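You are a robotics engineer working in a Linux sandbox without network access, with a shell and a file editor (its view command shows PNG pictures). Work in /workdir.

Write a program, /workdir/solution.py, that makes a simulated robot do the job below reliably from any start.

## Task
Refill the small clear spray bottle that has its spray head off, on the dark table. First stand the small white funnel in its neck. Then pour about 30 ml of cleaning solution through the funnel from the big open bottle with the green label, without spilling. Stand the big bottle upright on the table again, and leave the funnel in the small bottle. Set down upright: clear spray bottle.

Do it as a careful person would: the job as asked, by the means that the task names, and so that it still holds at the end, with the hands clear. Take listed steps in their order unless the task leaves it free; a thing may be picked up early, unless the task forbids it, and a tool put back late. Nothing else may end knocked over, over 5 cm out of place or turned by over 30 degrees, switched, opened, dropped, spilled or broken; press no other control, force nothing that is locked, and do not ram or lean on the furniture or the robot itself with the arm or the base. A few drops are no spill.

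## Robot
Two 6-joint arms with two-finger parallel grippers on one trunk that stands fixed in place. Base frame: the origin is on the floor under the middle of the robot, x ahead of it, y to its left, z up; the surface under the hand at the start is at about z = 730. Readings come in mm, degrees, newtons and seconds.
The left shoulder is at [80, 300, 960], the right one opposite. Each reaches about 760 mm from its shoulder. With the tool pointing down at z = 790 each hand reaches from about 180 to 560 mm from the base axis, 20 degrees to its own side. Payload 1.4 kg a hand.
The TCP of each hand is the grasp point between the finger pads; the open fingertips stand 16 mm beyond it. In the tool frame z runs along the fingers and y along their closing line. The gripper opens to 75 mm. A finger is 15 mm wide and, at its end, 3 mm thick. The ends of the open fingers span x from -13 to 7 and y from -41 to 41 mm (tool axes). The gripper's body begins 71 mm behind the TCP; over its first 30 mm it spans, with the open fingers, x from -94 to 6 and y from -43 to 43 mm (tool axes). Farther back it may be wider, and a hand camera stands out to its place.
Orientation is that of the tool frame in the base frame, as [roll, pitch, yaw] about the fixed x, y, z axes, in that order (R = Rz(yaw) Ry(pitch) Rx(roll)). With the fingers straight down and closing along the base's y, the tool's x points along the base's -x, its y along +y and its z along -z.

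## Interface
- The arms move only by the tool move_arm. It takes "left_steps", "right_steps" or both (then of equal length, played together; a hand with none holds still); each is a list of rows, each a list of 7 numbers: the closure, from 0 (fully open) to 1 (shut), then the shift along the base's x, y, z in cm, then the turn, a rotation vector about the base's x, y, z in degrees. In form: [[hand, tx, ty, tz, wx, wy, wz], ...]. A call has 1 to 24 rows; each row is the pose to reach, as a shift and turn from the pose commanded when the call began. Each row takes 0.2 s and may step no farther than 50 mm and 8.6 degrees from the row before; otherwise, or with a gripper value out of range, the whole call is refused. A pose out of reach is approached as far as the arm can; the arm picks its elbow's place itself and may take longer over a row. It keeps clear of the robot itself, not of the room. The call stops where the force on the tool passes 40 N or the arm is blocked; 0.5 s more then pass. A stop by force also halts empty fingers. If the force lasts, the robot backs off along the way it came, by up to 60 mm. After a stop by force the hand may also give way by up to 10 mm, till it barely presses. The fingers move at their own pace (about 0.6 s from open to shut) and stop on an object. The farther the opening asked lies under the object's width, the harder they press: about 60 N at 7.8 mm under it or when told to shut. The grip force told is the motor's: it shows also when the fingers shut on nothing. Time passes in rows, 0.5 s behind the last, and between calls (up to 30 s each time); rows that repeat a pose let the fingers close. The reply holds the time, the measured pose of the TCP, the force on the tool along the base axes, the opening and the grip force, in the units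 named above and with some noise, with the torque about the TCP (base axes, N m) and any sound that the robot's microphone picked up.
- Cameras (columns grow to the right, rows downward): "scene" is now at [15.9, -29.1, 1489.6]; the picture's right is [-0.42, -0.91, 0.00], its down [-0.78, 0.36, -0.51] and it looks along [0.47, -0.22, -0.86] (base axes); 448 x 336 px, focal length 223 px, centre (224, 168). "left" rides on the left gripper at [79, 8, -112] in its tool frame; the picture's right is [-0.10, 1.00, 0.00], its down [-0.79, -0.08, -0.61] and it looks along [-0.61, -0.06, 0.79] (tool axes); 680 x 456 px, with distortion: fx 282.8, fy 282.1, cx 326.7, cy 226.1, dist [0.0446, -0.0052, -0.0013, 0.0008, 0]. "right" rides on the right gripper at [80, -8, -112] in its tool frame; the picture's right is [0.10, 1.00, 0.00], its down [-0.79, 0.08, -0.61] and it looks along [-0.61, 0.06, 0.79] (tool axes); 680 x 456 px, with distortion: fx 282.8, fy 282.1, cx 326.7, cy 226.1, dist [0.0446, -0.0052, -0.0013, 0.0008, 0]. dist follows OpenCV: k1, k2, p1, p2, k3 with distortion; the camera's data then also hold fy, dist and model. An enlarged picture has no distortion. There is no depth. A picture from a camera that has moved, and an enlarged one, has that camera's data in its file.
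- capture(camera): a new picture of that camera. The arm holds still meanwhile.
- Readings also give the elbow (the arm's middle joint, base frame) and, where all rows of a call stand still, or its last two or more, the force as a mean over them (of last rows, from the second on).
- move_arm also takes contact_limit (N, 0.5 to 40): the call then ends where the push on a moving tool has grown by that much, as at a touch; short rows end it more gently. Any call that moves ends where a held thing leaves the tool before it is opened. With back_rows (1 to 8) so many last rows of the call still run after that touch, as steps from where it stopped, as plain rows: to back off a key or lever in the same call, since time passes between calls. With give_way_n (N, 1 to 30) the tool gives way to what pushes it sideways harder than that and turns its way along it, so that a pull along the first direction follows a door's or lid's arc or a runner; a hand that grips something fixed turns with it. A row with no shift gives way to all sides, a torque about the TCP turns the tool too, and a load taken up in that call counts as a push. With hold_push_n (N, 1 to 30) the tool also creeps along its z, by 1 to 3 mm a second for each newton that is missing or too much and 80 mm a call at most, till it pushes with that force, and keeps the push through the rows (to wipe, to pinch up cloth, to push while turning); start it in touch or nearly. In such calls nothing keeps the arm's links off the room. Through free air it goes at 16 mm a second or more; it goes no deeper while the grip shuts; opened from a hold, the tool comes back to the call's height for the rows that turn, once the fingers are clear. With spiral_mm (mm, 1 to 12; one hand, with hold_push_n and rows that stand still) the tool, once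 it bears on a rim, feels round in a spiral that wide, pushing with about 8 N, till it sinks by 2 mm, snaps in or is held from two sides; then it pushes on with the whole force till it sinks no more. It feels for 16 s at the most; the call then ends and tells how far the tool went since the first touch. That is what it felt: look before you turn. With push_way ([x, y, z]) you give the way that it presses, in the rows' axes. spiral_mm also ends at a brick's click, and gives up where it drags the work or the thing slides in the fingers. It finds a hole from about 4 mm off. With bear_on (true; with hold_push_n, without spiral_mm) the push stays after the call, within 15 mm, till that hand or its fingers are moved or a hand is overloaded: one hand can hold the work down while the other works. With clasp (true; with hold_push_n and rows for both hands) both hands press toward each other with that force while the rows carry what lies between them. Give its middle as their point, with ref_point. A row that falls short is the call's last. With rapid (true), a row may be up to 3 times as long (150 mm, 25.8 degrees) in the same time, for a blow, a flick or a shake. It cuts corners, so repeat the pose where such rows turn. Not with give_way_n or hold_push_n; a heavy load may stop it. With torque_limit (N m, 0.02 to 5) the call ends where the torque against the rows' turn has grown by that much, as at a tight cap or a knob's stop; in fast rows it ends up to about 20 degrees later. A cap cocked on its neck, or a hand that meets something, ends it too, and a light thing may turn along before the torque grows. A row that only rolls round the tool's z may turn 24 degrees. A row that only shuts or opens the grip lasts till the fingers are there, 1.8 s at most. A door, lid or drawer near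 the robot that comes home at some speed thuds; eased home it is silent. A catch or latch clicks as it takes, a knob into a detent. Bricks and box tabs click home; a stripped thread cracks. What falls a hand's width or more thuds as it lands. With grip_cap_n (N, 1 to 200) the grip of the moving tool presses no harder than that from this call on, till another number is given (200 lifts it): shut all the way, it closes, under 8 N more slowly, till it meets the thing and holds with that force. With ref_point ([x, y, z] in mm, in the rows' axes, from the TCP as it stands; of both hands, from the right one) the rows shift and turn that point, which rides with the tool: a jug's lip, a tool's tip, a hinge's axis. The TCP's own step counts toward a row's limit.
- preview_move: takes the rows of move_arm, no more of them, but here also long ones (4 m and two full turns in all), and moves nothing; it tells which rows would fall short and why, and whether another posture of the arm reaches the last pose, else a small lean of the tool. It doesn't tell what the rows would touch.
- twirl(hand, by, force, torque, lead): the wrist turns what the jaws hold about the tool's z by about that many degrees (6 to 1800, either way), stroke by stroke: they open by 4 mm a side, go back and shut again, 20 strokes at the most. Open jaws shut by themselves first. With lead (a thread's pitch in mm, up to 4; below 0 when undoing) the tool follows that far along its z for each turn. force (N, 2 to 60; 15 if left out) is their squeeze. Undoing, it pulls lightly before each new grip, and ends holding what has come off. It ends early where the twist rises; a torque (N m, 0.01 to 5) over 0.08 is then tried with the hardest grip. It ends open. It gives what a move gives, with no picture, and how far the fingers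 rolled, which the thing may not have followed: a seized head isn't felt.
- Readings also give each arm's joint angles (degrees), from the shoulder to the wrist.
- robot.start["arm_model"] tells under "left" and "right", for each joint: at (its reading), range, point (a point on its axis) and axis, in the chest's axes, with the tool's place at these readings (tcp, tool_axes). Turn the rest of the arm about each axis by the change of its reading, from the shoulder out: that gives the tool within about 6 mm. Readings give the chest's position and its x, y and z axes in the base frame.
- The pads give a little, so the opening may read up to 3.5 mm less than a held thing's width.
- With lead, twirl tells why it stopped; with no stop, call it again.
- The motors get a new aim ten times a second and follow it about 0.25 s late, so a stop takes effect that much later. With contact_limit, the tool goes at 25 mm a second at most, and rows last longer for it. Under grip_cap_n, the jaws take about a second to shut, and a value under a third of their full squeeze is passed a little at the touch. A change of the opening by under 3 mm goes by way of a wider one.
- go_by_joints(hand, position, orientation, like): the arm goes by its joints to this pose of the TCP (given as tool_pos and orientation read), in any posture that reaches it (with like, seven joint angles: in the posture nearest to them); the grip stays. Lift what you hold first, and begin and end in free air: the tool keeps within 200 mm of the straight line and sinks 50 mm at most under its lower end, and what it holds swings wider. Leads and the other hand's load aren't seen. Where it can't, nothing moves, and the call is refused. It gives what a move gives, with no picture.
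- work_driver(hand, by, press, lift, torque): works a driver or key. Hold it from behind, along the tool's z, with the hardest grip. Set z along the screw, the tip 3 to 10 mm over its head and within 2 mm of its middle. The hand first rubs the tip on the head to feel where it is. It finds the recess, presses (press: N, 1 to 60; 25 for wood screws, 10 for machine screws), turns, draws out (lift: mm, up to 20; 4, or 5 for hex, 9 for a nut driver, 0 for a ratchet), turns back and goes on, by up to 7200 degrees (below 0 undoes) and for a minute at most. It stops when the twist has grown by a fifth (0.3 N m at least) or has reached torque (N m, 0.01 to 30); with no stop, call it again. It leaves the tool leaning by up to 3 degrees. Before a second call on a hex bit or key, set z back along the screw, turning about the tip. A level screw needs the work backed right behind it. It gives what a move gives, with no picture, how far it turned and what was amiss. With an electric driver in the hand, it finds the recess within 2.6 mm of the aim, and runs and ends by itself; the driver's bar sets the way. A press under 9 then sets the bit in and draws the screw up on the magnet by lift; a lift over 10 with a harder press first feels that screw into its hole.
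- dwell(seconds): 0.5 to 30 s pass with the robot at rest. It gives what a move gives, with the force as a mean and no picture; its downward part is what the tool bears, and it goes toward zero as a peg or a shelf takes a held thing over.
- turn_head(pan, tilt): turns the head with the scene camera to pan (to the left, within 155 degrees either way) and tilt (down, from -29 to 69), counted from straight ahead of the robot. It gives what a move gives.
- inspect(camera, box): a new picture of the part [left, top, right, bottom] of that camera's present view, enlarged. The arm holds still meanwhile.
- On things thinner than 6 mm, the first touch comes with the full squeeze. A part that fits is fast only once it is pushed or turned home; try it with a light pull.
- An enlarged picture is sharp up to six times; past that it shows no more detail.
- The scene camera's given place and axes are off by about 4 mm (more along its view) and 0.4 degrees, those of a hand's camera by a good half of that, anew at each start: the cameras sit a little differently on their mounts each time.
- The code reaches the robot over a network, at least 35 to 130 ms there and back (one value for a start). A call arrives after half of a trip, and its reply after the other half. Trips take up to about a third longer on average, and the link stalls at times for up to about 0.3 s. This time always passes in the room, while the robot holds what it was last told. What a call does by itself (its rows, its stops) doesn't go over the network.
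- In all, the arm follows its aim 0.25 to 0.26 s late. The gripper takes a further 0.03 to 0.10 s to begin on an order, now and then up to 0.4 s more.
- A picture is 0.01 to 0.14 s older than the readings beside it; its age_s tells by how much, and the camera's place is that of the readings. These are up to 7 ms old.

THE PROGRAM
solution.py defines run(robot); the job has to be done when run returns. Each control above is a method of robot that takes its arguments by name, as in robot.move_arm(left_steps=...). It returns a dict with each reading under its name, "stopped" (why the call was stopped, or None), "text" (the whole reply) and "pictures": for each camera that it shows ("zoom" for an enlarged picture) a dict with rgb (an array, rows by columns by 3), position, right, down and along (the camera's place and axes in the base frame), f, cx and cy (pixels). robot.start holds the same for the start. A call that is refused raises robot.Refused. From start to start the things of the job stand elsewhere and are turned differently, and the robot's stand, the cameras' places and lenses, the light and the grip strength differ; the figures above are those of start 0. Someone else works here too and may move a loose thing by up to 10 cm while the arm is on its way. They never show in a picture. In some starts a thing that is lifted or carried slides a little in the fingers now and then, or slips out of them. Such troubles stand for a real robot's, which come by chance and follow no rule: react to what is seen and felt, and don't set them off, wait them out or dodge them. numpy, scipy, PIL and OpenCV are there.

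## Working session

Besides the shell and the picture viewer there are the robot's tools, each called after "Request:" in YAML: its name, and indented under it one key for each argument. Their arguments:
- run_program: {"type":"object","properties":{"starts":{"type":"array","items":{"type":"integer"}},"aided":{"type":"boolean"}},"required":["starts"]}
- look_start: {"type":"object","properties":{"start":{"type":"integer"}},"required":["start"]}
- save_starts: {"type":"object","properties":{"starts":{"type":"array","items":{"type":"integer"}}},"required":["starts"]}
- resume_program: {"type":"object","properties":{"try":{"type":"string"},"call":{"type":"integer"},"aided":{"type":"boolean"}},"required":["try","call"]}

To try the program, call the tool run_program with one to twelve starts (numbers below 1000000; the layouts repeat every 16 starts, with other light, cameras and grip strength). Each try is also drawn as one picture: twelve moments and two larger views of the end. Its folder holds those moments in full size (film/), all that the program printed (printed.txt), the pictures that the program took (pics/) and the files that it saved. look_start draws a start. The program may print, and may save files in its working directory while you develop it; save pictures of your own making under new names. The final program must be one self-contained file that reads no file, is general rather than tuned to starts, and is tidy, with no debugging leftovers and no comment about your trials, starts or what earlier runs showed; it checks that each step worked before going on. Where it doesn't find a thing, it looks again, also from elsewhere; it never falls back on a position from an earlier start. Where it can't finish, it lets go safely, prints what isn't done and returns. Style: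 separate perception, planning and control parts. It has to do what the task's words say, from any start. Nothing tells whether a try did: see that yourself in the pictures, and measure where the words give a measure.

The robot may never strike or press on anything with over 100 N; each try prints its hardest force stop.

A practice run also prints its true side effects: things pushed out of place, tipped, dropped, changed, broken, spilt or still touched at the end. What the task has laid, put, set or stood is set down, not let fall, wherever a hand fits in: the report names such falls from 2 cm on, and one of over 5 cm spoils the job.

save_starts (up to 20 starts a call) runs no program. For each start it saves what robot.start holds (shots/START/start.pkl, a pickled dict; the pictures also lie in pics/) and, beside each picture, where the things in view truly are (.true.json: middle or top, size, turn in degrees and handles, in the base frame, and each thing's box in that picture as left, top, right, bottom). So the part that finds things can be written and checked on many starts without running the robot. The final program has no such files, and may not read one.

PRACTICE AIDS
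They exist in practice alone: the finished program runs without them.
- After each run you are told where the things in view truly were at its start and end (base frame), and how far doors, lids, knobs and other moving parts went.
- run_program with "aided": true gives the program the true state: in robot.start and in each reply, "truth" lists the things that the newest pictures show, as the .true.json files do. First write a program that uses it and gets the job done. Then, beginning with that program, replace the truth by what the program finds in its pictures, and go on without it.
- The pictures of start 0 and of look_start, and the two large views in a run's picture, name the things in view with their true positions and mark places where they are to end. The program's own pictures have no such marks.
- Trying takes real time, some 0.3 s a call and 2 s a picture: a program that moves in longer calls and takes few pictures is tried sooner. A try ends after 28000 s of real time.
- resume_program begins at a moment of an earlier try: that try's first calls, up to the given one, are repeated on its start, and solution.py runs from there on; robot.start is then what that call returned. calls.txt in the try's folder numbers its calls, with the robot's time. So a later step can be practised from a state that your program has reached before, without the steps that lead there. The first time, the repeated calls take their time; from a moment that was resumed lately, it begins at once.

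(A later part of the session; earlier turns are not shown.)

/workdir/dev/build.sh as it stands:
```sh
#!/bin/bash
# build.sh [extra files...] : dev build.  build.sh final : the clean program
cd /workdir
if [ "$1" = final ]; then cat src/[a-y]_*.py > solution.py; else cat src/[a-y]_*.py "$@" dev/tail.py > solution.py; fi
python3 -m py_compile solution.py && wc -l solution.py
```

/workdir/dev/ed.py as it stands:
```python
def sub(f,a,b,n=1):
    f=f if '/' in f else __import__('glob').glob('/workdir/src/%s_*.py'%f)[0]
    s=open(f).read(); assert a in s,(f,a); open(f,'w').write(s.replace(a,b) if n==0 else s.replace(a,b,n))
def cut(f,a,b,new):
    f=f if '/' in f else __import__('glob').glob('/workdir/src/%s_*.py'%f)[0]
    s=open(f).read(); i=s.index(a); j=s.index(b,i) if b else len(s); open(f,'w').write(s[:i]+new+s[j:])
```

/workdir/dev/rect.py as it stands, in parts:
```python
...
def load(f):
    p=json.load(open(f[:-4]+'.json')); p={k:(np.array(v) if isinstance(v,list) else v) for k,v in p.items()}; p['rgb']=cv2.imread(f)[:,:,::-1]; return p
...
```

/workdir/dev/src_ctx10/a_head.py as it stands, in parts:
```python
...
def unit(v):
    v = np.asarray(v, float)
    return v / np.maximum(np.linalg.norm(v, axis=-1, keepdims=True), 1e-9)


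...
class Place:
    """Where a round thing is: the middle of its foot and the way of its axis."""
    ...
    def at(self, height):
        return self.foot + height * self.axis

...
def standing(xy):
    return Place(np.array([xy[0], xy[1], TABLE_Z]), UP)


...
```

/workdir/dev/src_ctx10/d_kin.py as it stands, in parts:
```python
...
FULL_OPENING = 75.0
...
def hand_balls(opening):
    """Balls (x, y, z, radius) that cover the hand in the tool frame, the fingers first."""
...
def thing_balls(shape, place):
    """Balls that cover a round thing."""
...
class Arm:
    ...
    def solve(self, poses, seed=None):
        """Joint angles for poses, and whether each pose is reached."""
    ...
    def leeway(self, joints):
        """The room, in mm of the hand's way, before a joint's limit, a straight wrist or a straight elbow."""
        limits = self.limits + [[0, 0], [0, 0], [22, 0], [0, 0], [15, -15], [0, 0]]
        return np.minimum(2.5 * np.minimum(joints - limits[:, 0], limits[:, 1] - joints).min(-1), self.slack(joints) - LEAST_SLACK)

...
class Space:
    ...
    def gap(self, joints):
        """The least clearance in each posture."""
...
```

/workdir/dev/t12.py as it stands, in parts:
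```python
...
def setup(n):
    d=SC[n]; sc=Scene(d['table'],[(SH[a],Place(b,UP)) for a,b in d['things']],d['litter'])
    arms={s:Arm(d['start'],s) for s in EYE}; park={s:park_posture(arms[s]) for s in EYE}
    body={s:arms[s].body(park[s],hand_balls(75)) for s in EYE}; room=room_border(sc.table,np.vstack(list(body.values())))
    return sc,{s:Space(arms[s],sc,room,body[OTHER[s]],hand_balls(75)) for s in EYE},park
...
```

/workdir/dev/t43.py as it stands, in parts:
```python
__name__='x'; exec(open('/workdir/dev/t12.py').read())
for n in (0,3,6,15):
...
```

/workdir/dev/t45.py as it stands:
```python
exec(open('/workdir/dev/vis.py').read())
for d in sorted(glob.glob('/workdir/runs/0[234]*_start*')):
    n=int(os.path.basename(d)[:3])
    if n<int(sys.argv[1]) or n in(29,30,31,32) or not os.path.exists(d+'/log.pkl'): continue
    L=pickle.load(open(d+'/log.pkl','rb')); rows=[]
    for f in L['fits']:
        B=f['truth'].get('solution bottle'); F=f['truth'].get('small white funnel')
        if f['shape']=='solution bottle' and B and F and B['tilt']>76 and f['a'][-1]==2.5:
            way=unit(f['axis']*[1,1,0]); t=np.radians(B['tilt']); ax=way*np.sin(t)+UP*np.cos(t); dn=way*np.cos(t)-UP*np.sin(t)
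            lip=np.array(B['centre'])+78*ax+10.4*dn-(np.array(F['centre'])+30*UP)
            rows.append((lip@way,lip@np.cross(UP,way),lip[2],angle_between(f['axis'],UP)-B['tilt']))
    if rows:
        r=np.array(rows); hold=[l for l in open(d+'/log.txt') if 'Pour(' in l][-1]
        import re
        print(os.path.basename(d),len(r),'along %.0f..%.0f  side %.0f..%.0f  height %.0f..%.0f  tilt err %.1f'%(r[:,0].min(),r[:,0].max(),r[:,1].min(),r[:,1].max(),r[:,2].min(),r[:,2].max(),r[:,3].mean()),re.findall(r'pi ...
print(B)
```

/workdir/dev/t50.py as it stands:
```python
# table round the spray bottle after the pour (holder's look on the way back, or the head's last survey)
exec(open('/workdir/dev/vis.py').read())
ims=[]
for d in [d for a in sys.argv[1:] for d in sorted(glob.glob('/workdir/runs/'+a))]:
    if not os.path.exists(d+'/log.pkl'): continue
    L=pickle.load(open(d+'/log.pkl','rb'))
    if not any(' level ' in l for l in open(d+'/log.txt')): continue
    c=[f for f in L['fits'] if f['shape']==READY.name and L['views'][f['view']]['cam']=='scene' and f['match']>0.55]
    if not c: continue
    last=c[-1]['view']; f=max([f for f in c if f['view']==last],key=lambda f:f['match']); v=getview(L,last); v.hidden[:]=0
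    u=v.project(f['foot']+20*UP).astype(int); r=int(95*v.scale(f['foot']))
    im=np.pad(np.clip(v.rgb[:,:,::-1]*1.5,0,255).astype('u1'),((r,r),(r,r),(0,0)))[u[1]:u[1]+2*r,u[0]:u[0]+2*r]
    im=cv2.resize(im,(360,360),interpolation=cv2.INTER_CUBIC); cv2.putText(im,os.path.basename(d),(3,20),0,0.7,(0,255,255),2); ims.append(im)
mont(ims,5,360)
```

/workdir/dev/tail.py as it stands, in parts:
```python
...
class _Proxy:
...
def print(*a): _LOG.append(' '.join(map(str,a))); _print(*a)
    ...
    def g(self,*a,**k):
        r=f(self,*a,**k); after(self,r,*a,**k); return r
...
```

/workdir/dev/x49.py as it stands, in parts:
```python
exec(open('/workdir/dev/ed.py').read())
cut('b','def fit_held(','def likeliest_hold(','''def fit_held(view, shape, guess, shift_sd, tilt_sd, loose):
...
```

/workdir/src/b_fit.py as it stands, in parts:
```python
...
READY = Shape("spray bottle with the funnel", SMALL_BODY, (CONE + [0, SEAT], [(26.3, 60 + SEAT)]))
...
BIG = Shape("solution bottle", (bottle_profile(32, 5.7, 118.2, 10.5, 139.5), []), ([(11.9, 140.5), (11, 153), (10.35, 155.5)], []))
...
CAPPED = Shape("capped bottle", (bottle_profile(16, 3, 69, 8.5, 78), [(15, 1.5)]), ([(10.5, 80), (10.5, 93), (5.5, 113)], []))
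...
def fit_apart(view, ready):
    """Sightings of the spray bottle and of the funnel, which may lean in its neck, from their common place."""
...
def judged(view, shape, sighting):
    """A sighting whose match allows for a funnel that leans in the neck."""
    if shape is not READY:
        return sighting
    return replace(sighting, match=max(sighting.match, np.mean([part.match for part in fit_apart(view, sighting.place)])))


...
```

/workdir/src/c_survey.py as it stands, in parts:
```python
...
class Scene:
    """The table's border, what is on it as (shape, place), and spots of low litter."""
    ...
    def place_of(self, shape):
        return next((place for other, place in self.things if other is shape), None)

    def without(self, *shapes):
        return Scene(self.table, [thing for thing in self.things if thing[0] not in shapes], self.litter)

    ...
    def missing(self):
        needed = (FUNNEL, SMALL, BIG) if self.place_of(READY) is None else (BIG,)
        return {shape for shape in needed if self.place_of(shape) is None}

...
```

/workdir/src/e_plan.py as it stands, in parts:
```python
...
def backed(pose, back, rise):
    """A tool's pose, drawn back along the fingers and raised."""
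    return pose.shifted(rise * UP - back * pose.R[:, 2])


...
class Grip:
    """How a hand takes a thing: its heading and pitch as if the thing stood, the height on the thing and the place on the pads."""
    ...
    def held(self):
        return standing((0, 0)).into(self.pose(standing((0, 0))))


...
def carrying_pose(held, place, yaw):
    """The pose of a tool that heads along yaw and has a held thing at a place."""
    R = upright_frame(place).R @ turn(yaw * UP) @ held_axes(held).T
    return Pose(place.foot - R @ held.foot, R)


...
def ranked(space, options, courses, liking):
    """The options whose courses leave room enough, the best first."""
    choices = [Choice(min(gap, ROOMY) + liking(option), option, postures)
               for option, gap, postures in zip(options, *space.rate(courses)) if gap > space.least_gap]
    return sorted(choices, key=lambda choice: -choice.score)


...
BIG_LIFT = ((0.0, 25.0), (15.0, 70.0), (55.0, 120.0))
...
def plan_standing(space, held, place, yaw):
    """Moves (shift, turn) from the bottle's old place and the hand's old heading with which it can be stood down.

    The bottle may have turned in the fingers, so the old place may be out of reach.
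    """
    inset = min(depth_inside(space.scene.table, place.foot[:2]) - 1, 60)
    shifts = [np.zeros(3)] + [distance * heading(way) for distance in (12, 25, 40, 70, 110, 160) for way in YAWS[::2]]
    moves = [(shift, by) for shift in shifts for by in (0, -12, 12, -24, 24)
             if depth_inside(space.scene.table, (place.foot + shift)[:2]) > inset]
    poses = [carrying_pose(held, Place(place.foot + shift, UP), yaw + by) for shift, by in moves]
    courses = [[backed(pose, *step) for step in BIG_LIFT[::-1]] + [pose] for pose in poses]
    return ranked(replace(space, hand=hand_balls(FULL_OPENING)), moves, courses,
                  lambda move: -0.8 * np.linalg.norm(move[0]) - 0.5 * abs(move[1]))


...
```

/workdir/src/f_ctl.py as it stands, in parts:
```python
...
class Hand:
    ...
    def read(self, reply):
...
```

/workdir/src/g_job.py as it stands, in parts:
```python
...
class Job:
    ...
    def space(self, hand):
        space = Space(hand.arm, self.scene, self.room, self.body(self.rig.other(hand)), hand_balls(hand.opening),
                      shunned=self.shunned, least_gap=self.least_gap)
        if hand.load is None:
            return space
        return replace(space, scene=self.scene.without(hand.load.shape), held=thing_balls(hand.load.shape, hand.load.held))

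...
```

View /workdir/dev/m.png

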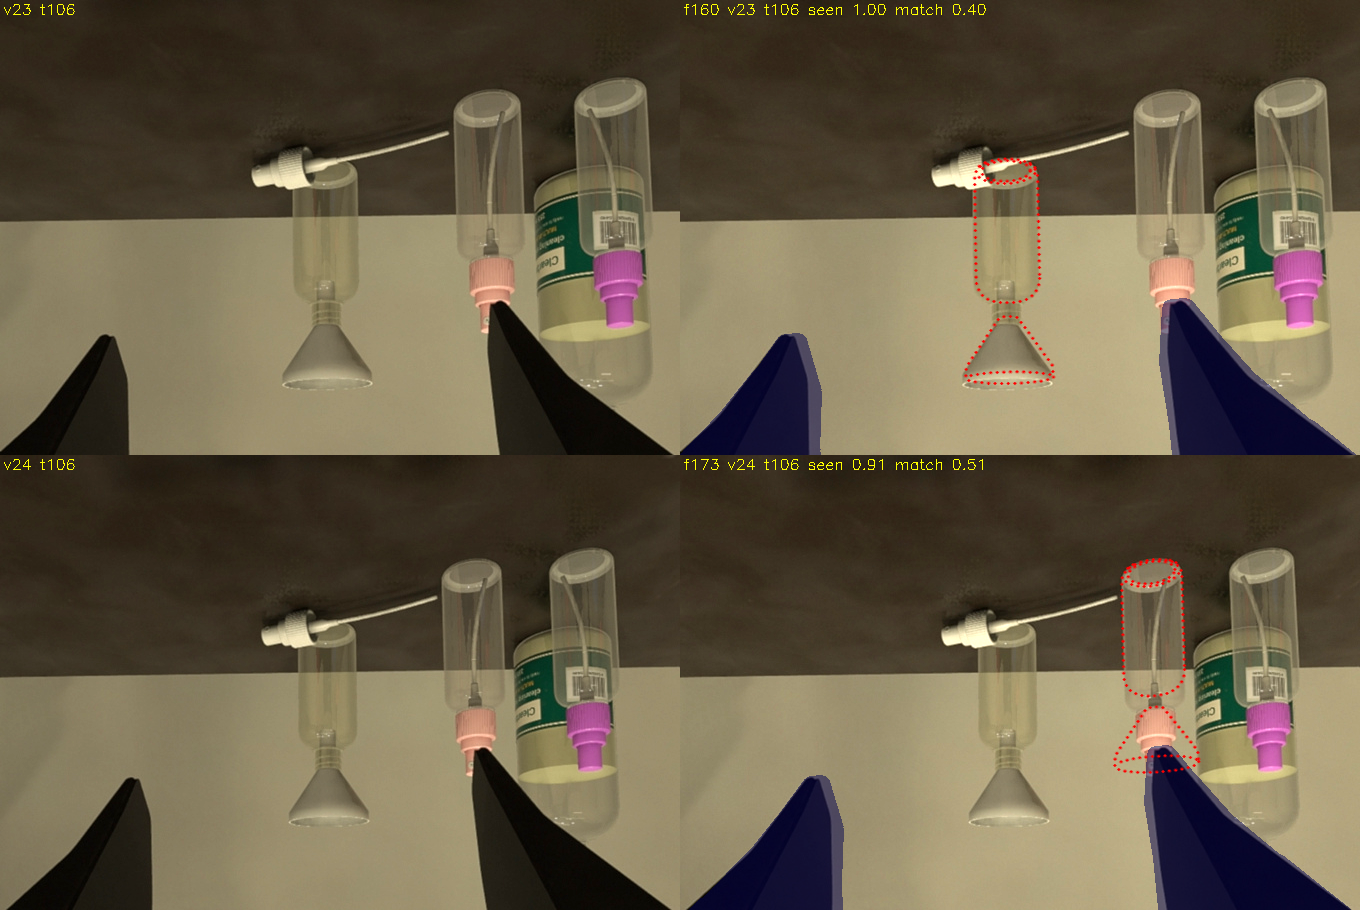

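```bash
cd /workdir && cat > dev/t55.py <<'EOF'
exec(open('/workdir/dev/vis.py').read())
rows=[]
for d in sorted(glob.glob('/workdir/runs/03[3-9]_start*')+glob.glob('/workdir/runs/04*_start*')):
    if not os.path.exists(d+'/log.pkl'): continue
    L=pickle.load(open(d+'/log.pkl','rb')); F=L['fits']
    for i,f in enumerate(F):
        if f['shape']=="funnel's cone" and L['views'][f['view']]['cam']!='scene':
            rigid=max([g['match'] for g in F[max(i-16,0):i] if g['view']==f['view'] and g['shape']==READY.name] or [0])
            body=[g for g in F[i+1:i+3] if g['view']==f['view'] and 'body' in g['shape']][-1]
            if rigid: rows.append((f['match'],f['seen'],rigid,body['match'],os.path.basename(d),i))
rows.sort()
print(len(rows))
for r in rows[:24]: print('cone %.2f seen %.2f rigid %.2f body %.2f %s %d'%r)
EOF
python3 dev/t55.py; cat src/d_kin.py | sed -n 95,240p
```

```text
290
cone 0.00 seen 0.00 rigid 0.47 body 0.59 036_start123 697
cone 0.00 seen 0.00 rigid 0.48 body 0.82 036_start123 252
cone 0.00 seen 0.00 rigid 0.48 body 0.63 036_start123 176
cone 0.00 seen 0.00 rigid 0.51 body 0.59 036_start123 308
cone 0.00 seen 0.00 rigid 0.59 body 0.77 036_start123 640
cone 0.00 seen 0.00 rigid 0.59 body 0.81 036_start123 637
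cone 0.00 seen 0.00 rigid 0.88 body 0.85 036_start116 115
cone 0.00 seen 0.00 rigid 0.89 body 0.71 036_start116 502
cone 0.00 seen 0.00 rigid 0.89 body 0.86 036_start116 500
cone 0.00 seen 0.00 rigid 0.93 body 0.77 036_start116 646
cone 0.00 seen 0.11 rigid 0.55 body 0.78 035_start111 282
cone 0.03 seen 0.75 rigid 0.24 body 0.29 034_start95 345
cone 0.07 seen 0.74 rigid 0.25 body 0.42 034_start95 216
cone 0.09 seen 0.67 rigid 0.22 body 0.38 034_start95 263
cone 0.10 seen 0.78 rigid 0.48 body 0.77 039_start138 259
cone 0.11 seen 0.78 rigid 0.49 body 0.76 039_start138 267
cone 0.18 seen 0.76 rigid 0.51 body 0.79 039_start138 183
cone 0.18 seen 1.00 rigid 0.12 body 0.06 034_start95 298
cone 0.21 seen 0.66 rigid 0.59 body 0.85 036_start123 635
cone 0.22 seen 1.00 rigid 0.56 body 0.95 036_start116 223
cone 0.27 seen 1.00 rigid 0.14 body 0.07 034_start95 339
cone 0.28 seen 0.70 rigid 0.22 body 0.33 034_start95 304
cone 0.31 seen 1.00 rigid 0.15 body 0.06 034_start95 151
cone 0.32 seen 1.00 rigid 0.15 body 0.07 033_start95 308
            p, R, pivots, axes = self.chain(joints[busy])
            error = np.c_[want_p[busy] - p, 200 * np.radians(turn_vector(want_R[busy] @ R.transpose(0, 2, 1)))]
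            miss[busy] = np.linalg.norm(error, axis=1)
            slopes = np.concatenate([np.cross(axes, p[:, None] - pivots), 200 * axes], 2)
            step = np.degrees(np.linalg.solve(slopes @ slopes.transpose(0, 2, 1) + 25 * np.eye(6), slopes @ error[..., None])[..., 0])
            step /= np.maximum(np.abs(step).max(1, keepdims=True) / 25, 1)
            joints[busy] = np.clip(joints[busy] + step, *self.limits.T)
        return joints, miss < 0.5

    def slack(self, joints):
        """How much farther the wrist could go before the elbow is straight."""
        shoulder, elbow, wrist = self.chain(joints)[2][:, 1:4].transpose(1, 0, 2)
        return np.linalg.norm([elbow - shoulder, wrist - elbow], axis=-1).sum(0) - np.linalg.norm(wrist - shoulder, axis=-1)

    def leeway(self, joints):
        """The room, in mm of the hand's way, before a joint's limit, a straight wrist or a straight elbow."""
        limits = self.limits + [[0, 0], [0, 0], [22, 0], [0, 0], [15, -15], [0, 0]]
        return np.minimum(2.5 * np.minimum(joints - limits[:, 0], limits[:, 1] - joints).min(-1), self.slack(joints) - LEAST_SLACK)

    def within_reach(self, pose, seed):
        """A pose, drawn a little toward the shoulder if it would stretch the arm too far."""
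        poses = [pose.shifted(distance * unit(self.pivots[1] - pose.p)) for distance in range(30)]
        joints, reached = self.solve(poses, seed)
        return poses[np.argmax(reached & (self.slack(joints) > LEAST_SLACK))]

    def balls(self, joints, tool_balls):
        """Centres and radii of balls that cover the hand, what it holds and the arm's links."""
        p, R, pivots, axes = self.chain(joints)
        wrist = p + R @ [-44, 0, -165]
        outward = unit(np.cross(axes[:, 3], pivots[:, 3] - wrist))
        outward *= np.sign(np.sum(outward * (pivots[:, 4] - wrist), 1))[:, None]
        links = [wrist + 35 * outward, wrist + 65 * outward]
        links += [pivots[:, 3] + part * (pivots[:, 2] - pivots[:, 3]) for part in np.linspace(0, 1, 6)]
        links += [pivots[:, 2] + part * (pivots[:, 1] - pivots[:, 2]) for part in (0.2, 0.4, 0.6)]
        centres = np.concatenate([p[:, None] + tool_balls[:, :3] @ R.transpose(0, 2, 1), np.stack(links, 1)], 1)
        return centres, np.r_[tool_balls[:, 3], 38, 38, 40, 38, 38, 38, 42, 48, 42, 36, 36]

    def body(self, joints, tool_balls):
        """The balls (x, y, z, radius) of all the postures together, without the small ones."""
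        centres, radii = self.balls(joints, tool_balls[(tool_balls[:, 3] > 10) | (tool_balls[:, 2] > 0)])
        return np.c_[centres.reshape(-1, 3), np.tile(radii, len(centres))]

    def gap_to_upper_arm(self, joints, points):
        pivots = self.chain(joints)[2]
        shoulder, bone = pivots[:, None, 1], pivots[:, None, 2] - pivots[:, None, 1]
        part = np.clip(np.sum((points - shoulder) * bone, -1) / np.sum(bone ** 2, -1), 0, 1)
        return np.minimum(np.linalg.norm(points - shoulder - part[..., None] * bone, axis=-1) - 40,
                          np.linalg.norm(points - self.base, axis=-1) - 65)


def room_border(table, robot_balls):
    """Where walls can't be: over the table, a little round it, and where the robot already is."""
    ring = circle(0, UP, 1, 12)[:, :2]
    beam = [(x, y) for x in (BEAM[0][0], BEAM[1][0]) for y in (BEAM[0][1], BEAM[1][1])]
    robot = robot_balls[:, None, :2] + (robot_balls[:, None, 3:] + 40) * ring
    return closed_hull(np.vstack([(table[:, None] + 70 * ring).reshape(-1, 2), beam, robot.reshape(-1, 2)]))


def gap_to_cylinder(side, over):
    return np.hypot(np.maximum(side, 0), np.maximum(over, 0)) + np.minimum(np.maximum(side, over), 0)


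def gap_to_things(things, points):
    gap = np.full(points.shape[:-1], 999.0)
    for shape, place in things:
        side = np.linalg.norm(points[..., :2] - place.at(shape.height / 2)[:2], axis=-1) - (0 if place.upright else 13)
        for radius, height in (profile.max(0) for profile, _ in shape.parts):
            gap = np.minimum(gap, gap_to_cylinder(side - radius, points[..., 2] - place.foot[2] - height))
    return gap


def gap_to_balls(balls, points):
    squares = np.sum(points ** 2, -1)[..., None] - 2 * points @ balls[:, :3].T + np.sum(balls[:, :3] ** 2, 1)
    return (np.sqrt(np.maximum(squares, 0)) - balls[:, 3]).min(-1)


@dataclass
class Space:
    """One arm, the balls that ride on its tool, and all that it has to keep clear of.

    The held thing may meet the table and the thing named as target.
    Shunned poses are those in which something has gone wrong; courses with less than the least gap don't count.
    """
    arm: Arm
    scene: Scene
    room: np.ndarray
    other_arm: np.ndarray
    hand: np.ndarray
    held: np.ndarray = None
    target: Shape = None
    shunned: tuple = ()
    least_gap: float = 6.0

    def gap_to_surroundings(self, scene, points):
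        gap = np.linalg.norm(np.maximum(np.maximum(BEAM[0] - points, points - BEAM[1]), 0), axis=-1)
        gap = np.minimum(gap, np.minimum(depth_inside(self.room, points[..., :2]), gap_to_things(scene.things, points)))
        gap = np.minimum(gap, gap_to_balls(np.vstack([MAST, self.other_arm + [0, 0, 0, 16]]), points))
        low = points[..., 2] < TABLE_Z + 110
        if low.any() and len(scene.litter):
            side = cKDTree(scene.litter).query(points[low][:, :2])[0] - 8
            gap[low] = np.minimum(gap[low], gap_to_cylinder(side, points[low][:, 2] - TABLE_Z - LITTER_HEIGHT))
        return gap

    def gap(self, joints):
        """The least clearance in each posture."""
        held = np.zeros((0, 4)) if self.held is None else self.held
        centres, radii = self.arm.balls(joints, np.vstack([held, self.hand]))
        load, links = centres[:, :len(held)], centres[:, len(held):]
        gaps = np.c_[self.gap_to_surroundings(self.scene.without(self.target), load),
                     np.minimum(self.gap_to_surroundings(self.scene, links), links[..., 2] - TABLE_Z)]
        riders = len(held) + len(self.hand)
        gaps[:, :riders] = np.minimum(gaps[:, :riders], self.arm.gap_to_upper_arm(joints, centres[:, :riders]))
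        return (gaps - radii).min(1)

    def rate(self, courses):
        """For each course of poses its least clearance, or less where a joint is near its end; and the postures."""
        if not courses:
            return [], []
        joints, reached = self.arm.solve([pose for course in courses for pose in course])
        room = np.where(reached, self.arm.leeway(joints), 0).reshape(len(courses), -1).min(1)
        room, joints = np.where(room > 0, room, -np.inf), joints.reshape(len(courses), -1, 6)
        for index in np.flatnonzero(room > 0):
            room[index] = min(room[index], self.gap(joints[index]).min())
            if any(pose.near(other, 60, 20) for other in self.shunned for pose in courses[index]):
                room[index] = min(room[index], np.clip(room[index], 15, ROOMY) - 8)
        return room, joints


def straight(arm, poses, seed=None, step=15.0):
    """Joint angles along straight lines through poses, or None where the arm can't follow them."""
    dense = [poses[0]]
    for first, second in zip(poses, poses[1:]):
        length = max(np.linalg.norm(second.p - first.p), 3 * np.linalg.norm(turn_vector(second.R @ first.R.T)))
        dense += [first.toward(second, part) for part in np.linspace(0, 1, int(length / step) + 2)[1:]]
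    joints, reached = arm.solve(dense, seed)
    return joints if reached.all() and np.abs(np.diff(joints, axis=0)).max() < 25 else None


def joint_line(first, second):
    return np.linspace(first, second, int(np.abs(second - first).max() / 2.5) + 2)
```

```bash
cd /workdir && sed -i 's/for r in rows\[:24\]/for r in [r for r in rows if r[1]>0.25 and max(r[2],(r[0]+r[3])\/2)>0.5 and r[4][:3]!="036"][:16]/' dev/t55.py && python3 dev/t55.py
cat > dev/t56.py <<'EOF'
# plan_standing at the put-back of a logged run: ratings of the old place
exec(open('/workdir/dev/vis.py').read())
EOF
grep -n "held" runs/039_start139/log.txt | sed -n '14,20p;$p' | cut -c1-200; grep -n "held" runs/039_start143/log.txt | tail -30 | sed -n '1,12p;$p' | cut -c1-200; cat dev/t12.py | head -40
```

```text
290
cone 0.18 seen 0.76 rigid 0.51 body 0.79 039_start138 183
cone 0.61 seen 0.83 rigid 0.72 body 0.79 033_start80 199
cone 0.63 seen 1.00 rigid 0.46 body 0.76 033_start84 146
cone 0.64 seen 1.00 rigid 0.75 body 0.77 039_start138 229
cone 0.64 seen 1.00 rigid 0.75 body 0.77 039_start138 231
cone 0.64 seen 1.00 rigid 0.52 body 0.67 035_start111 187
cone 0.66 seen 1.00 rigid 0.72 body 0.76 037_start117 379
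cone 0.66 seen 0.95 rigid 0.77 body 0.85 035_start107 201
cone 0.68 seen 0.86 rigid 0.55 body 0.68 034_start95 384
cone 0.68 seen 1.00 rigid 0.75 body 0.84 039_start141 234
cone 0.68 seen 1.00 rigid 0.75 body 0.84 039_start141 236
cone 0.70 seen 0.89 rigid 0.80 body 0.87 037_start117 195
cone 0.70 seen 0.89 rigid 0.80 body 0.87 037_start117 197
cone 0.71 seen 0.90 rigid 0.75 body 0.87 039_start141 212
cone 0.71 seen 0.90 rigid 0.75 body 0.87 039_start141 214
cone 0.71 seen 1.00 rigid 0.74 body 0.85 033_start95 341
53:128.6 #86 f207 v34 held [10.8 -0.2  8.6] [-51.7  -0.7 -24.7] s0.64 m0.69 open 63.4 47.6 | at [ 750.1 -230.9  816.5] t2.5 B[752, -233, 808] t1
55:134.9 #90 f210 v35 held [10.7 -0.2  8.9] [-52.1  -0.3 -23.8] s0.63 m0.75 open 63.4 47.8 | at [ 704.2 -210.4  963. ] t1.9 B[706, -212, 953] t1
57:143.7 #93 f213 v36 held [10.7 -0.   9.4] [-52.   -0.6 -24.2] s0.63 m0.75 open 63.4 47.5 | at [ 603.4 -148.9  918.5] t59.7 B[603, -153, 913] t61
58:149.3 #97 f231 v38 held [10.4  0.   9.5] [-52.2  -0.3 -23.6] s0.63 m0.78 open 63.4 47.3 | at [ 539.5 -157.3  895.6] t71.1 B[539, -163, 891] t72
61:151.3 #101 f241 v41 held [10.8  0.   9.7] [-52.2  -0.3 -23.6] s0.62 m0.79 open 63.4 47.6 | at [ 540.6 -157.5  893.2] t71.2 B[541, -162, 890] t72
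63:153.1 #104 f244 v43 held [10.6  0.   9.8] [-52.3  -0.3 -23.4] s0.62 m0.75 open 63.4 47.3 | at [ 542.1 -156.3  894.5] t72.1 B[542, -161, 891] t72
65:154.7 #107 f247 v45 held [10.5  0.   9.8] [-52.3  -0.3 -23.4] s0.63 m0.76 open 63.4 47.2 | at [ 543.1 -155.5  893.7] t72.8 B[543, -160, 890] t73
94:202.5 #153 f289 v72 held [10.5 -0.1  8.4] [-52.1  -0.2 -23.9] s0.63 m0.68 open 63.3 47.4 | at [ 747.7 -298.4  856.9] t2.2 B[749, -296, 847] t1
47:181.1 #96 f243 v32 held [-2.1  0.1  3.6] [-32.5   0.9 -47.2] s0.77 m0.92 open 49.2 12.0 | at [ 414.  -365.1  864.1] t2.6 F[410, -365, 858] t1
49:182.7 #98 f249 v33 held [-2.1  0.1  3.6] [-32.5   1.  -47.2] s0.77 m0.92 open 49.2 11.4 | at [ 413.9 -364.1  862.4] t2.6 F[410, -364, 856] t1
51:184.4 #100 f255 v34 held [-2.2  0.1  3.6] [-32.5   1.  -47.2] s0.77 m0.91 open 49.2 11.2 | at [ 414.6 -364.1  861.4] t2.7 F[410, -364, 855] t1
53:185.9 #102 f261 v35 held [-2.2  0.1  3.7] [-32.4   1.  -47.2] s0.77 m0.89 open 49.2 11.3 | at [ 412.7 -364.9  857.9] t2.5 F[408, -364, 851] t1
55:187.6 #104 f267 v36 held [-2.1  0.1  3.6] [-32.5   1.  -47.2] s0.77 m0.90 open 49.2 11.6 | at [ 413.  -365.   856.1] t2.6 F[409, -364, 850] t1
57:189.3 #106 f273 v37 held [-2.4  0.1  4. ] [-32.4   1.  -47.2] s0.79 m0.87 open 49.4 11.8 | at [ 414.  -365.1  849.4] t2.6 F[409, -364, 843] t1
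59:190.9 #108 f279 v38 held [-2.   0.   3.4] [-32.5   0.9 -47.2] s0.78 m0.88 open 49.4 12.0 | at [ 413.7 -365.6  841.6] t2.6 F[410, -364, 835] t1
61:192.6 #110 f285 v39 held [-2.1  0.1  3.5] [-32.5   0.9 -47.2] s0.78 m0.84 open 49.4 12.0 | at [ 413.4 -364.7  836.1] t2.6 F[409, -364, 830] t1
77:249.2 #143 f372 v51 held [18.6 -0.2  9.6] [-52.1  -0.4 -23.7] s0.63 m0.73 open 61.8 47.7 | at [ 742.1 -261.9  822.3] t4.2 B[740, -259, 808] t0
78:255.1 #147 f375 v52 held [17.9 -0.   9.7] [-51.2   0.3 -25.8] s0.63 m0.75 open 61.8 47.8 | at [ 692.5 -258.1  967. ] t4.0 B[691, -258, 950] t0
80:265.4 #150 f387 v53 held [19.4  0.1 14.5] [-43.3  -0.5 -37.6] s0.58 m0.34 open 61.0 43.4 | at [ 518.3 -341.2  911.9] t45.0 B[513, -336, 907] t44
81:270.5 #153 f400 v55 held [19.2  0.2 14.6] [-43.4  -0.5 -37.5] s0.66 m0.79 open 61.7 49.8 | at [ 516.2 -339.   922.3] t61.9 B[512, -333, 917] t61
118:322.6 #212 f481 v91 held [17.2  0.1 12.5] [-43.2  -0.5 -37.7] s0.66 m0.71 open 61.7 49.2 | at [ 700.7 -259.7  865.4] t4.4 B[698, -258, 853] t2
exec(open('/workdir/dev/vis.py').read())
SC=pickle.load(open('/workdir/dev/scenes.pkl','rb')); EYE={'left':np.array([79,8,-112.]),'right':np.array([80,-8,-112.])}
def setup(n):
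    d=SC[n]; sc=Scene(d['table'],[(SH[a],Place(b,UP)) for a,b in d['things']],d['litter'])
    arms={s:Arm(d['start'],s) for s in EYE}; park={s:park_posture(arms[s]) for s in EYE}
    body={s:arms[s].body(park[s],hand_balls(75)) for s in EYE}; room=room_border(sc.table,np.vstack(list(body.values())))
    return sc,{s:Space(arms[s],sc,room,body[OTHER[s]],hand_balls(75)) for s in EYE},park
def g(c):
    h=c.how
    if not hasattr(h,'yaw'): return '%.0f(y%.0f)'%(c.score,h)
    return '%.0f(y%.0f %s)'%(c.score,h.yaw,'k%d'%h.skew if hasattr(h,'skew') else 'p%d h%d'%(h.pitch,h.height))
def report(sc,sp):
    t0=time.time(); p=plan_seating(sp,EYE)
    if p: o='%s %s %s'%(p[0],g(p[1]),g(p[2]))
    else:
        p=plan_funnel_shift(sp,EYE); o='SHIFT %s %s %.0f %s'%(p[0],g(p[1]),p[2].score,p[2].how) if p else 'NONE'
    t1=time.time(); sc2=sc.without(FUNNEL,SMALL).including(READY,sc.place_of(SMALL))
    p=plan_filling({s:replace(sp[s],scene=sc2) for s in EYE},EYE)
    if p:
        e=p[3].how[0].out(EYE[OTHER[p[0]]])-sc2.place_of(READY).at(40); o+=' | %s %s %s L%.0f az%.0f el%.0f d%.0f'%(p[0],g(p[1]),g(p[2]),p[3].score,yaw_of(e),90-angle_between(e,UP),np.linalg.norm(e))
    else: o+=' | NONE'
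    return o+' %.0fs %.0fs'%(t1-t0,time.time()-t1)
if __name__=='__main__':
  for n in [int(a) for a in sys.argv[1:]] or sorted(SC):
    sc,sp,park=setup(n); print(n,report(sc,sp),flush=True)
```

```bash
cd /workdir && cat > /tmp/e3.py <<'EOF'
exec(open('/workdir/dev/ed.py').read())
sub('b','''    """A sighting whose match allows for a funnel that leans in the neck."""
    if shape is not READY:
        return sighting
    return replace(sighting, match=max(sighting.match, np.mean([part.match for part in fit_apart(view, sighting.place)])))
''','''    """A sighting whose match allows for a funnel that leans in the neck, but not for one that is missing."""
    if shape is not READY:
        return sighting
    bottle, funnel = fit_apart(view, sighting.place)
    match = max(sighting.match, (bottle.match + funnel.match) / 2)
    return replace(sighting, match=min(match, funnel.match + 0.2) if funnel.seen > 0.25 else match)
''')
EOF
python3 /tmp/e3.py
cat > dev/t56.py <<'EOF'
exec(open('/workdir/dev/t12.py').read().split("if __name__")[0])
sc,sp,park=setup(11)
sc=Scene(sc.table,[(BIG,standing((754,-234))),(CAPPED,standing((626,-235))),(READY,standing((564,-85))),(CAPPED,standing((685,-227)))],sc.litter)
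ax=unit(np.array([-52.2,-0.3,-23.6])); held=Place(np.array([10.5,0,9.8])-78*ax,ax)
print(Grip(-20,25,100,(-3,0,0)).held().at(78),np.degrees(Grip(-20,25,100,(-3,0,0)).held().axis))
for h in (held,Grip(-20,25,100,(-3,0,0)).held()):
  for lg in (6,2,-10):
    s=replace(sp['right'],scene=sc.without(BIG),held=thing_balls(BIG,h),least_gap=lg)
    print(lg,[(round(c.score),c.how) for c in plan_standing(s,h,sc.place_of(BIG),-20)[:3]])
pl=sc.place_of(BIG); pose=carrying_pose(held,pl,-20); s=replace(sp['right'],scene=sc.without(BIG),held=thing_balls(BIG,held))
J=s.arm.solve([backed(pose,*st) for st in BIG_LIFT[::-1]]+[pose])[0]
print(s.gap(J),replace(s,held=None).gap(J),s.arm.leeway(J))
EOF
python3 dev/t56.py; grep -n "def thing_balls" -A 14 src/d_kin.py
```

```text
[16.94 -0.    9.3 ] [-51.93   0.   -24.21]
6 [(-56, (array([  0., -70.,   0.]), 12)), (-57, (array([  0., -70.,   0.]), 24)), (-86, (array([-55.  ,  95.26,   0.  ]), 24))]
2 [(4, (array([0., 0., 0.]), 0)), (-5, (array([-6.  , 10.39,  0.  ]), 0)), (-6, (array([10.39, -6.  ,  0.  ]), 0))]
-10 [(4, (array([0., 0., 0.]), 0)), (-5, (array([-6.  , 10.39,  0.  ]), 0)), (-6, (array([10.39, -6.  ,  0.  ]), 0))]
6 [(10, (array([0., 0., 0.]), 0)), (-2, (array([ 0., 12.,  0.]), 0)), (-19, (array([ 0., 25.,  0.]), 12))]
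2 [(10, (array([0., 0., 0.]), 0)), (-2, (array([ 0., 12.,  0.]), 0)), (-4, (array([ 6.  , 10.39,  0.  ]), 0))]
-10 [(10, (array([0., 0., 0.]), 0)), (-2, (array([ 0., 12.,  0.]), 0)), (-4, (array([ 6.  , 10.39,  0.  ]), 0))]
[27.66 10.   12.7   4.44] [68.68 31.7  12.7   4.44] [36.43 23.37 17.82 18.7 ]
43:def thing_balls(shape, place):
44-    """Balls that cover a round thing."""
45-    balls = []
46-    for part, _ in shape.parts:
47-        low, high = part[0, 1], part[-1, 1]
48-        for height in np.linspace(low + 4, high - 4, int((high - low) / 18) + 2):
49-            radius = np.interp(height, part[:, 1], part[:, 0])
50-            ring = shape.surface(place, [(radius - 5, height)], 8) if radius > 11 else [place.at(height)]
51-            balls += [(*point, 6 if radius > 11 else radius) for point in ring]
52-    return np.array(balls)
53-
54-
55-class Arm:
56-    """Kinematics of one arm; every method takes many postures at once."""
57-
```

```bash
cd /workdir && cat > /tmp/e4.py <<'EOF'
exec(open('/workdir/dev/ed.py').read())
sub('e','''    return ranked(replace(space, hand=hand_balls(FULL_OPENING)), moves, courses,
''','''    return ranked(replace(space, hand=hand_balls(FULL_OPENING), least_gap=space.least_gap - 4), moves, courses,
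''')
EOF
python3 /tmp/e4.py; dev/build.sh; sed -i "s/f\['shape'\]=='solution bottle'/f['shape'].startswith('solution bottle')/" dev/t45.py; python3 dev/t45.py 39 | head -8; python3 dev/t50.py '039_start*'
```

```text
2103 solution.py
039_start136 9 along -4..-2  side -5..-3  height 29..36  tilt err 2.4 [('33', '74')] ['-15']
039_start137 9 along -2..1  side 4..7  height 40..45  tilt err -3.1 [('25', '78')] ['-15']
039_start138 8 along -3..-1  side -2..-1  height 37..41  tilt err -2.2 [('25', '78')] ['-28']
039_start139 9 along -4..-2  side -1..-0  height 35..40  tilt err 0.0 [('25', '100')] ['45']
039_start140 9 along -0..1  side -1..-0  height 35..38  tilt err 2.1 [('25', '78')] ['28']
039_start141 9 along -1..1  side 2..3  height 32..38  tilt err -3.2 [('25', '78')] ['-28']
039_start142 9 along -6..-3  side -5..-3  height 30..35  tilt err 2.0 [('25', '78')] ['-28']
039_start143 8 along -8..-6  side -3..-2  height 33..37  tilt err 1.9 [('25', '100')] ['-15']
```

View /workdir/dev/m.png

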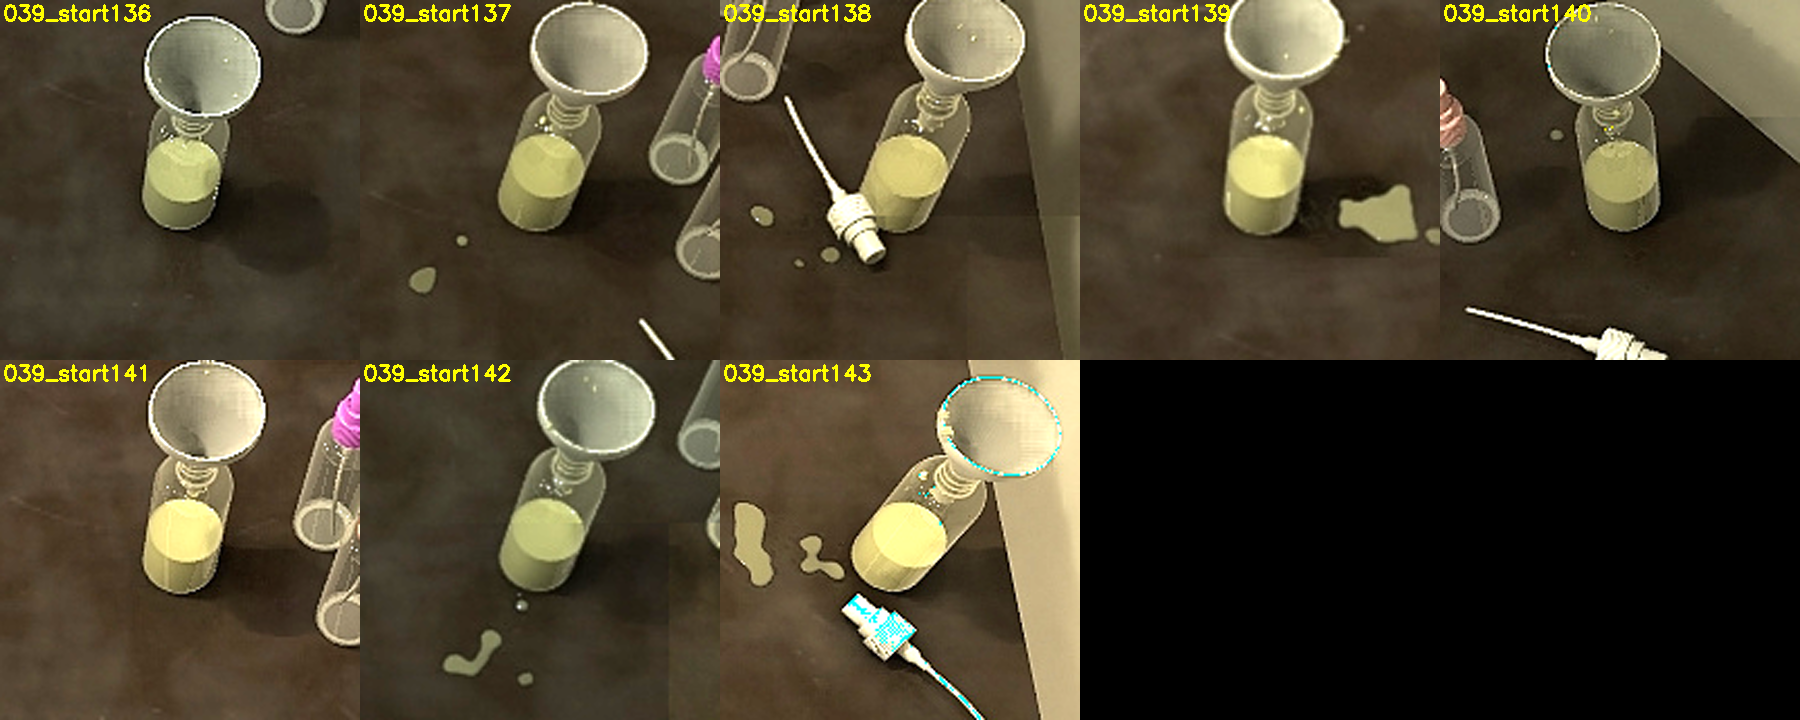

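```bash
cd /workdir && cat dev/t51.py; python3 dev/t51.py 8 39:139 39:143 39:142
```

```text
exec(open('/workdir/dev/vis.py').read())
ims=[]
for run in sys.argv[2:]:
    L=loadlog(run); d=glob.glob('/workdir/runs/%03d_start%s'%(int(run.split(':')[0]),run.split(':')[1]))[0]
    ls=[l.split() for l in open(d+'/log.txt') if ' level ' in l]
    k=next(i for i,l in enumerate(ls) if float(l[5])>3)
    for l in (ls[k-2:]+[ls[-1]]*9)[:int(sys.argv[1])]:
        v=getview(L,int(l[3][1:])-1); v.hidden[:]=0; im=draw(v,[],1.5)[::-1,::-1]; w=im.shape[1]
        im=np.ascontiguousarray(im[:,w//5:-w//5]); cv2.putText(im,'%s L%s %s'%(run,l[5],l[-1]),(3,20),0,0.7,(0,255,255),2); ims.append(im)
mont(ims,int(sys.argv[1]),300)
```

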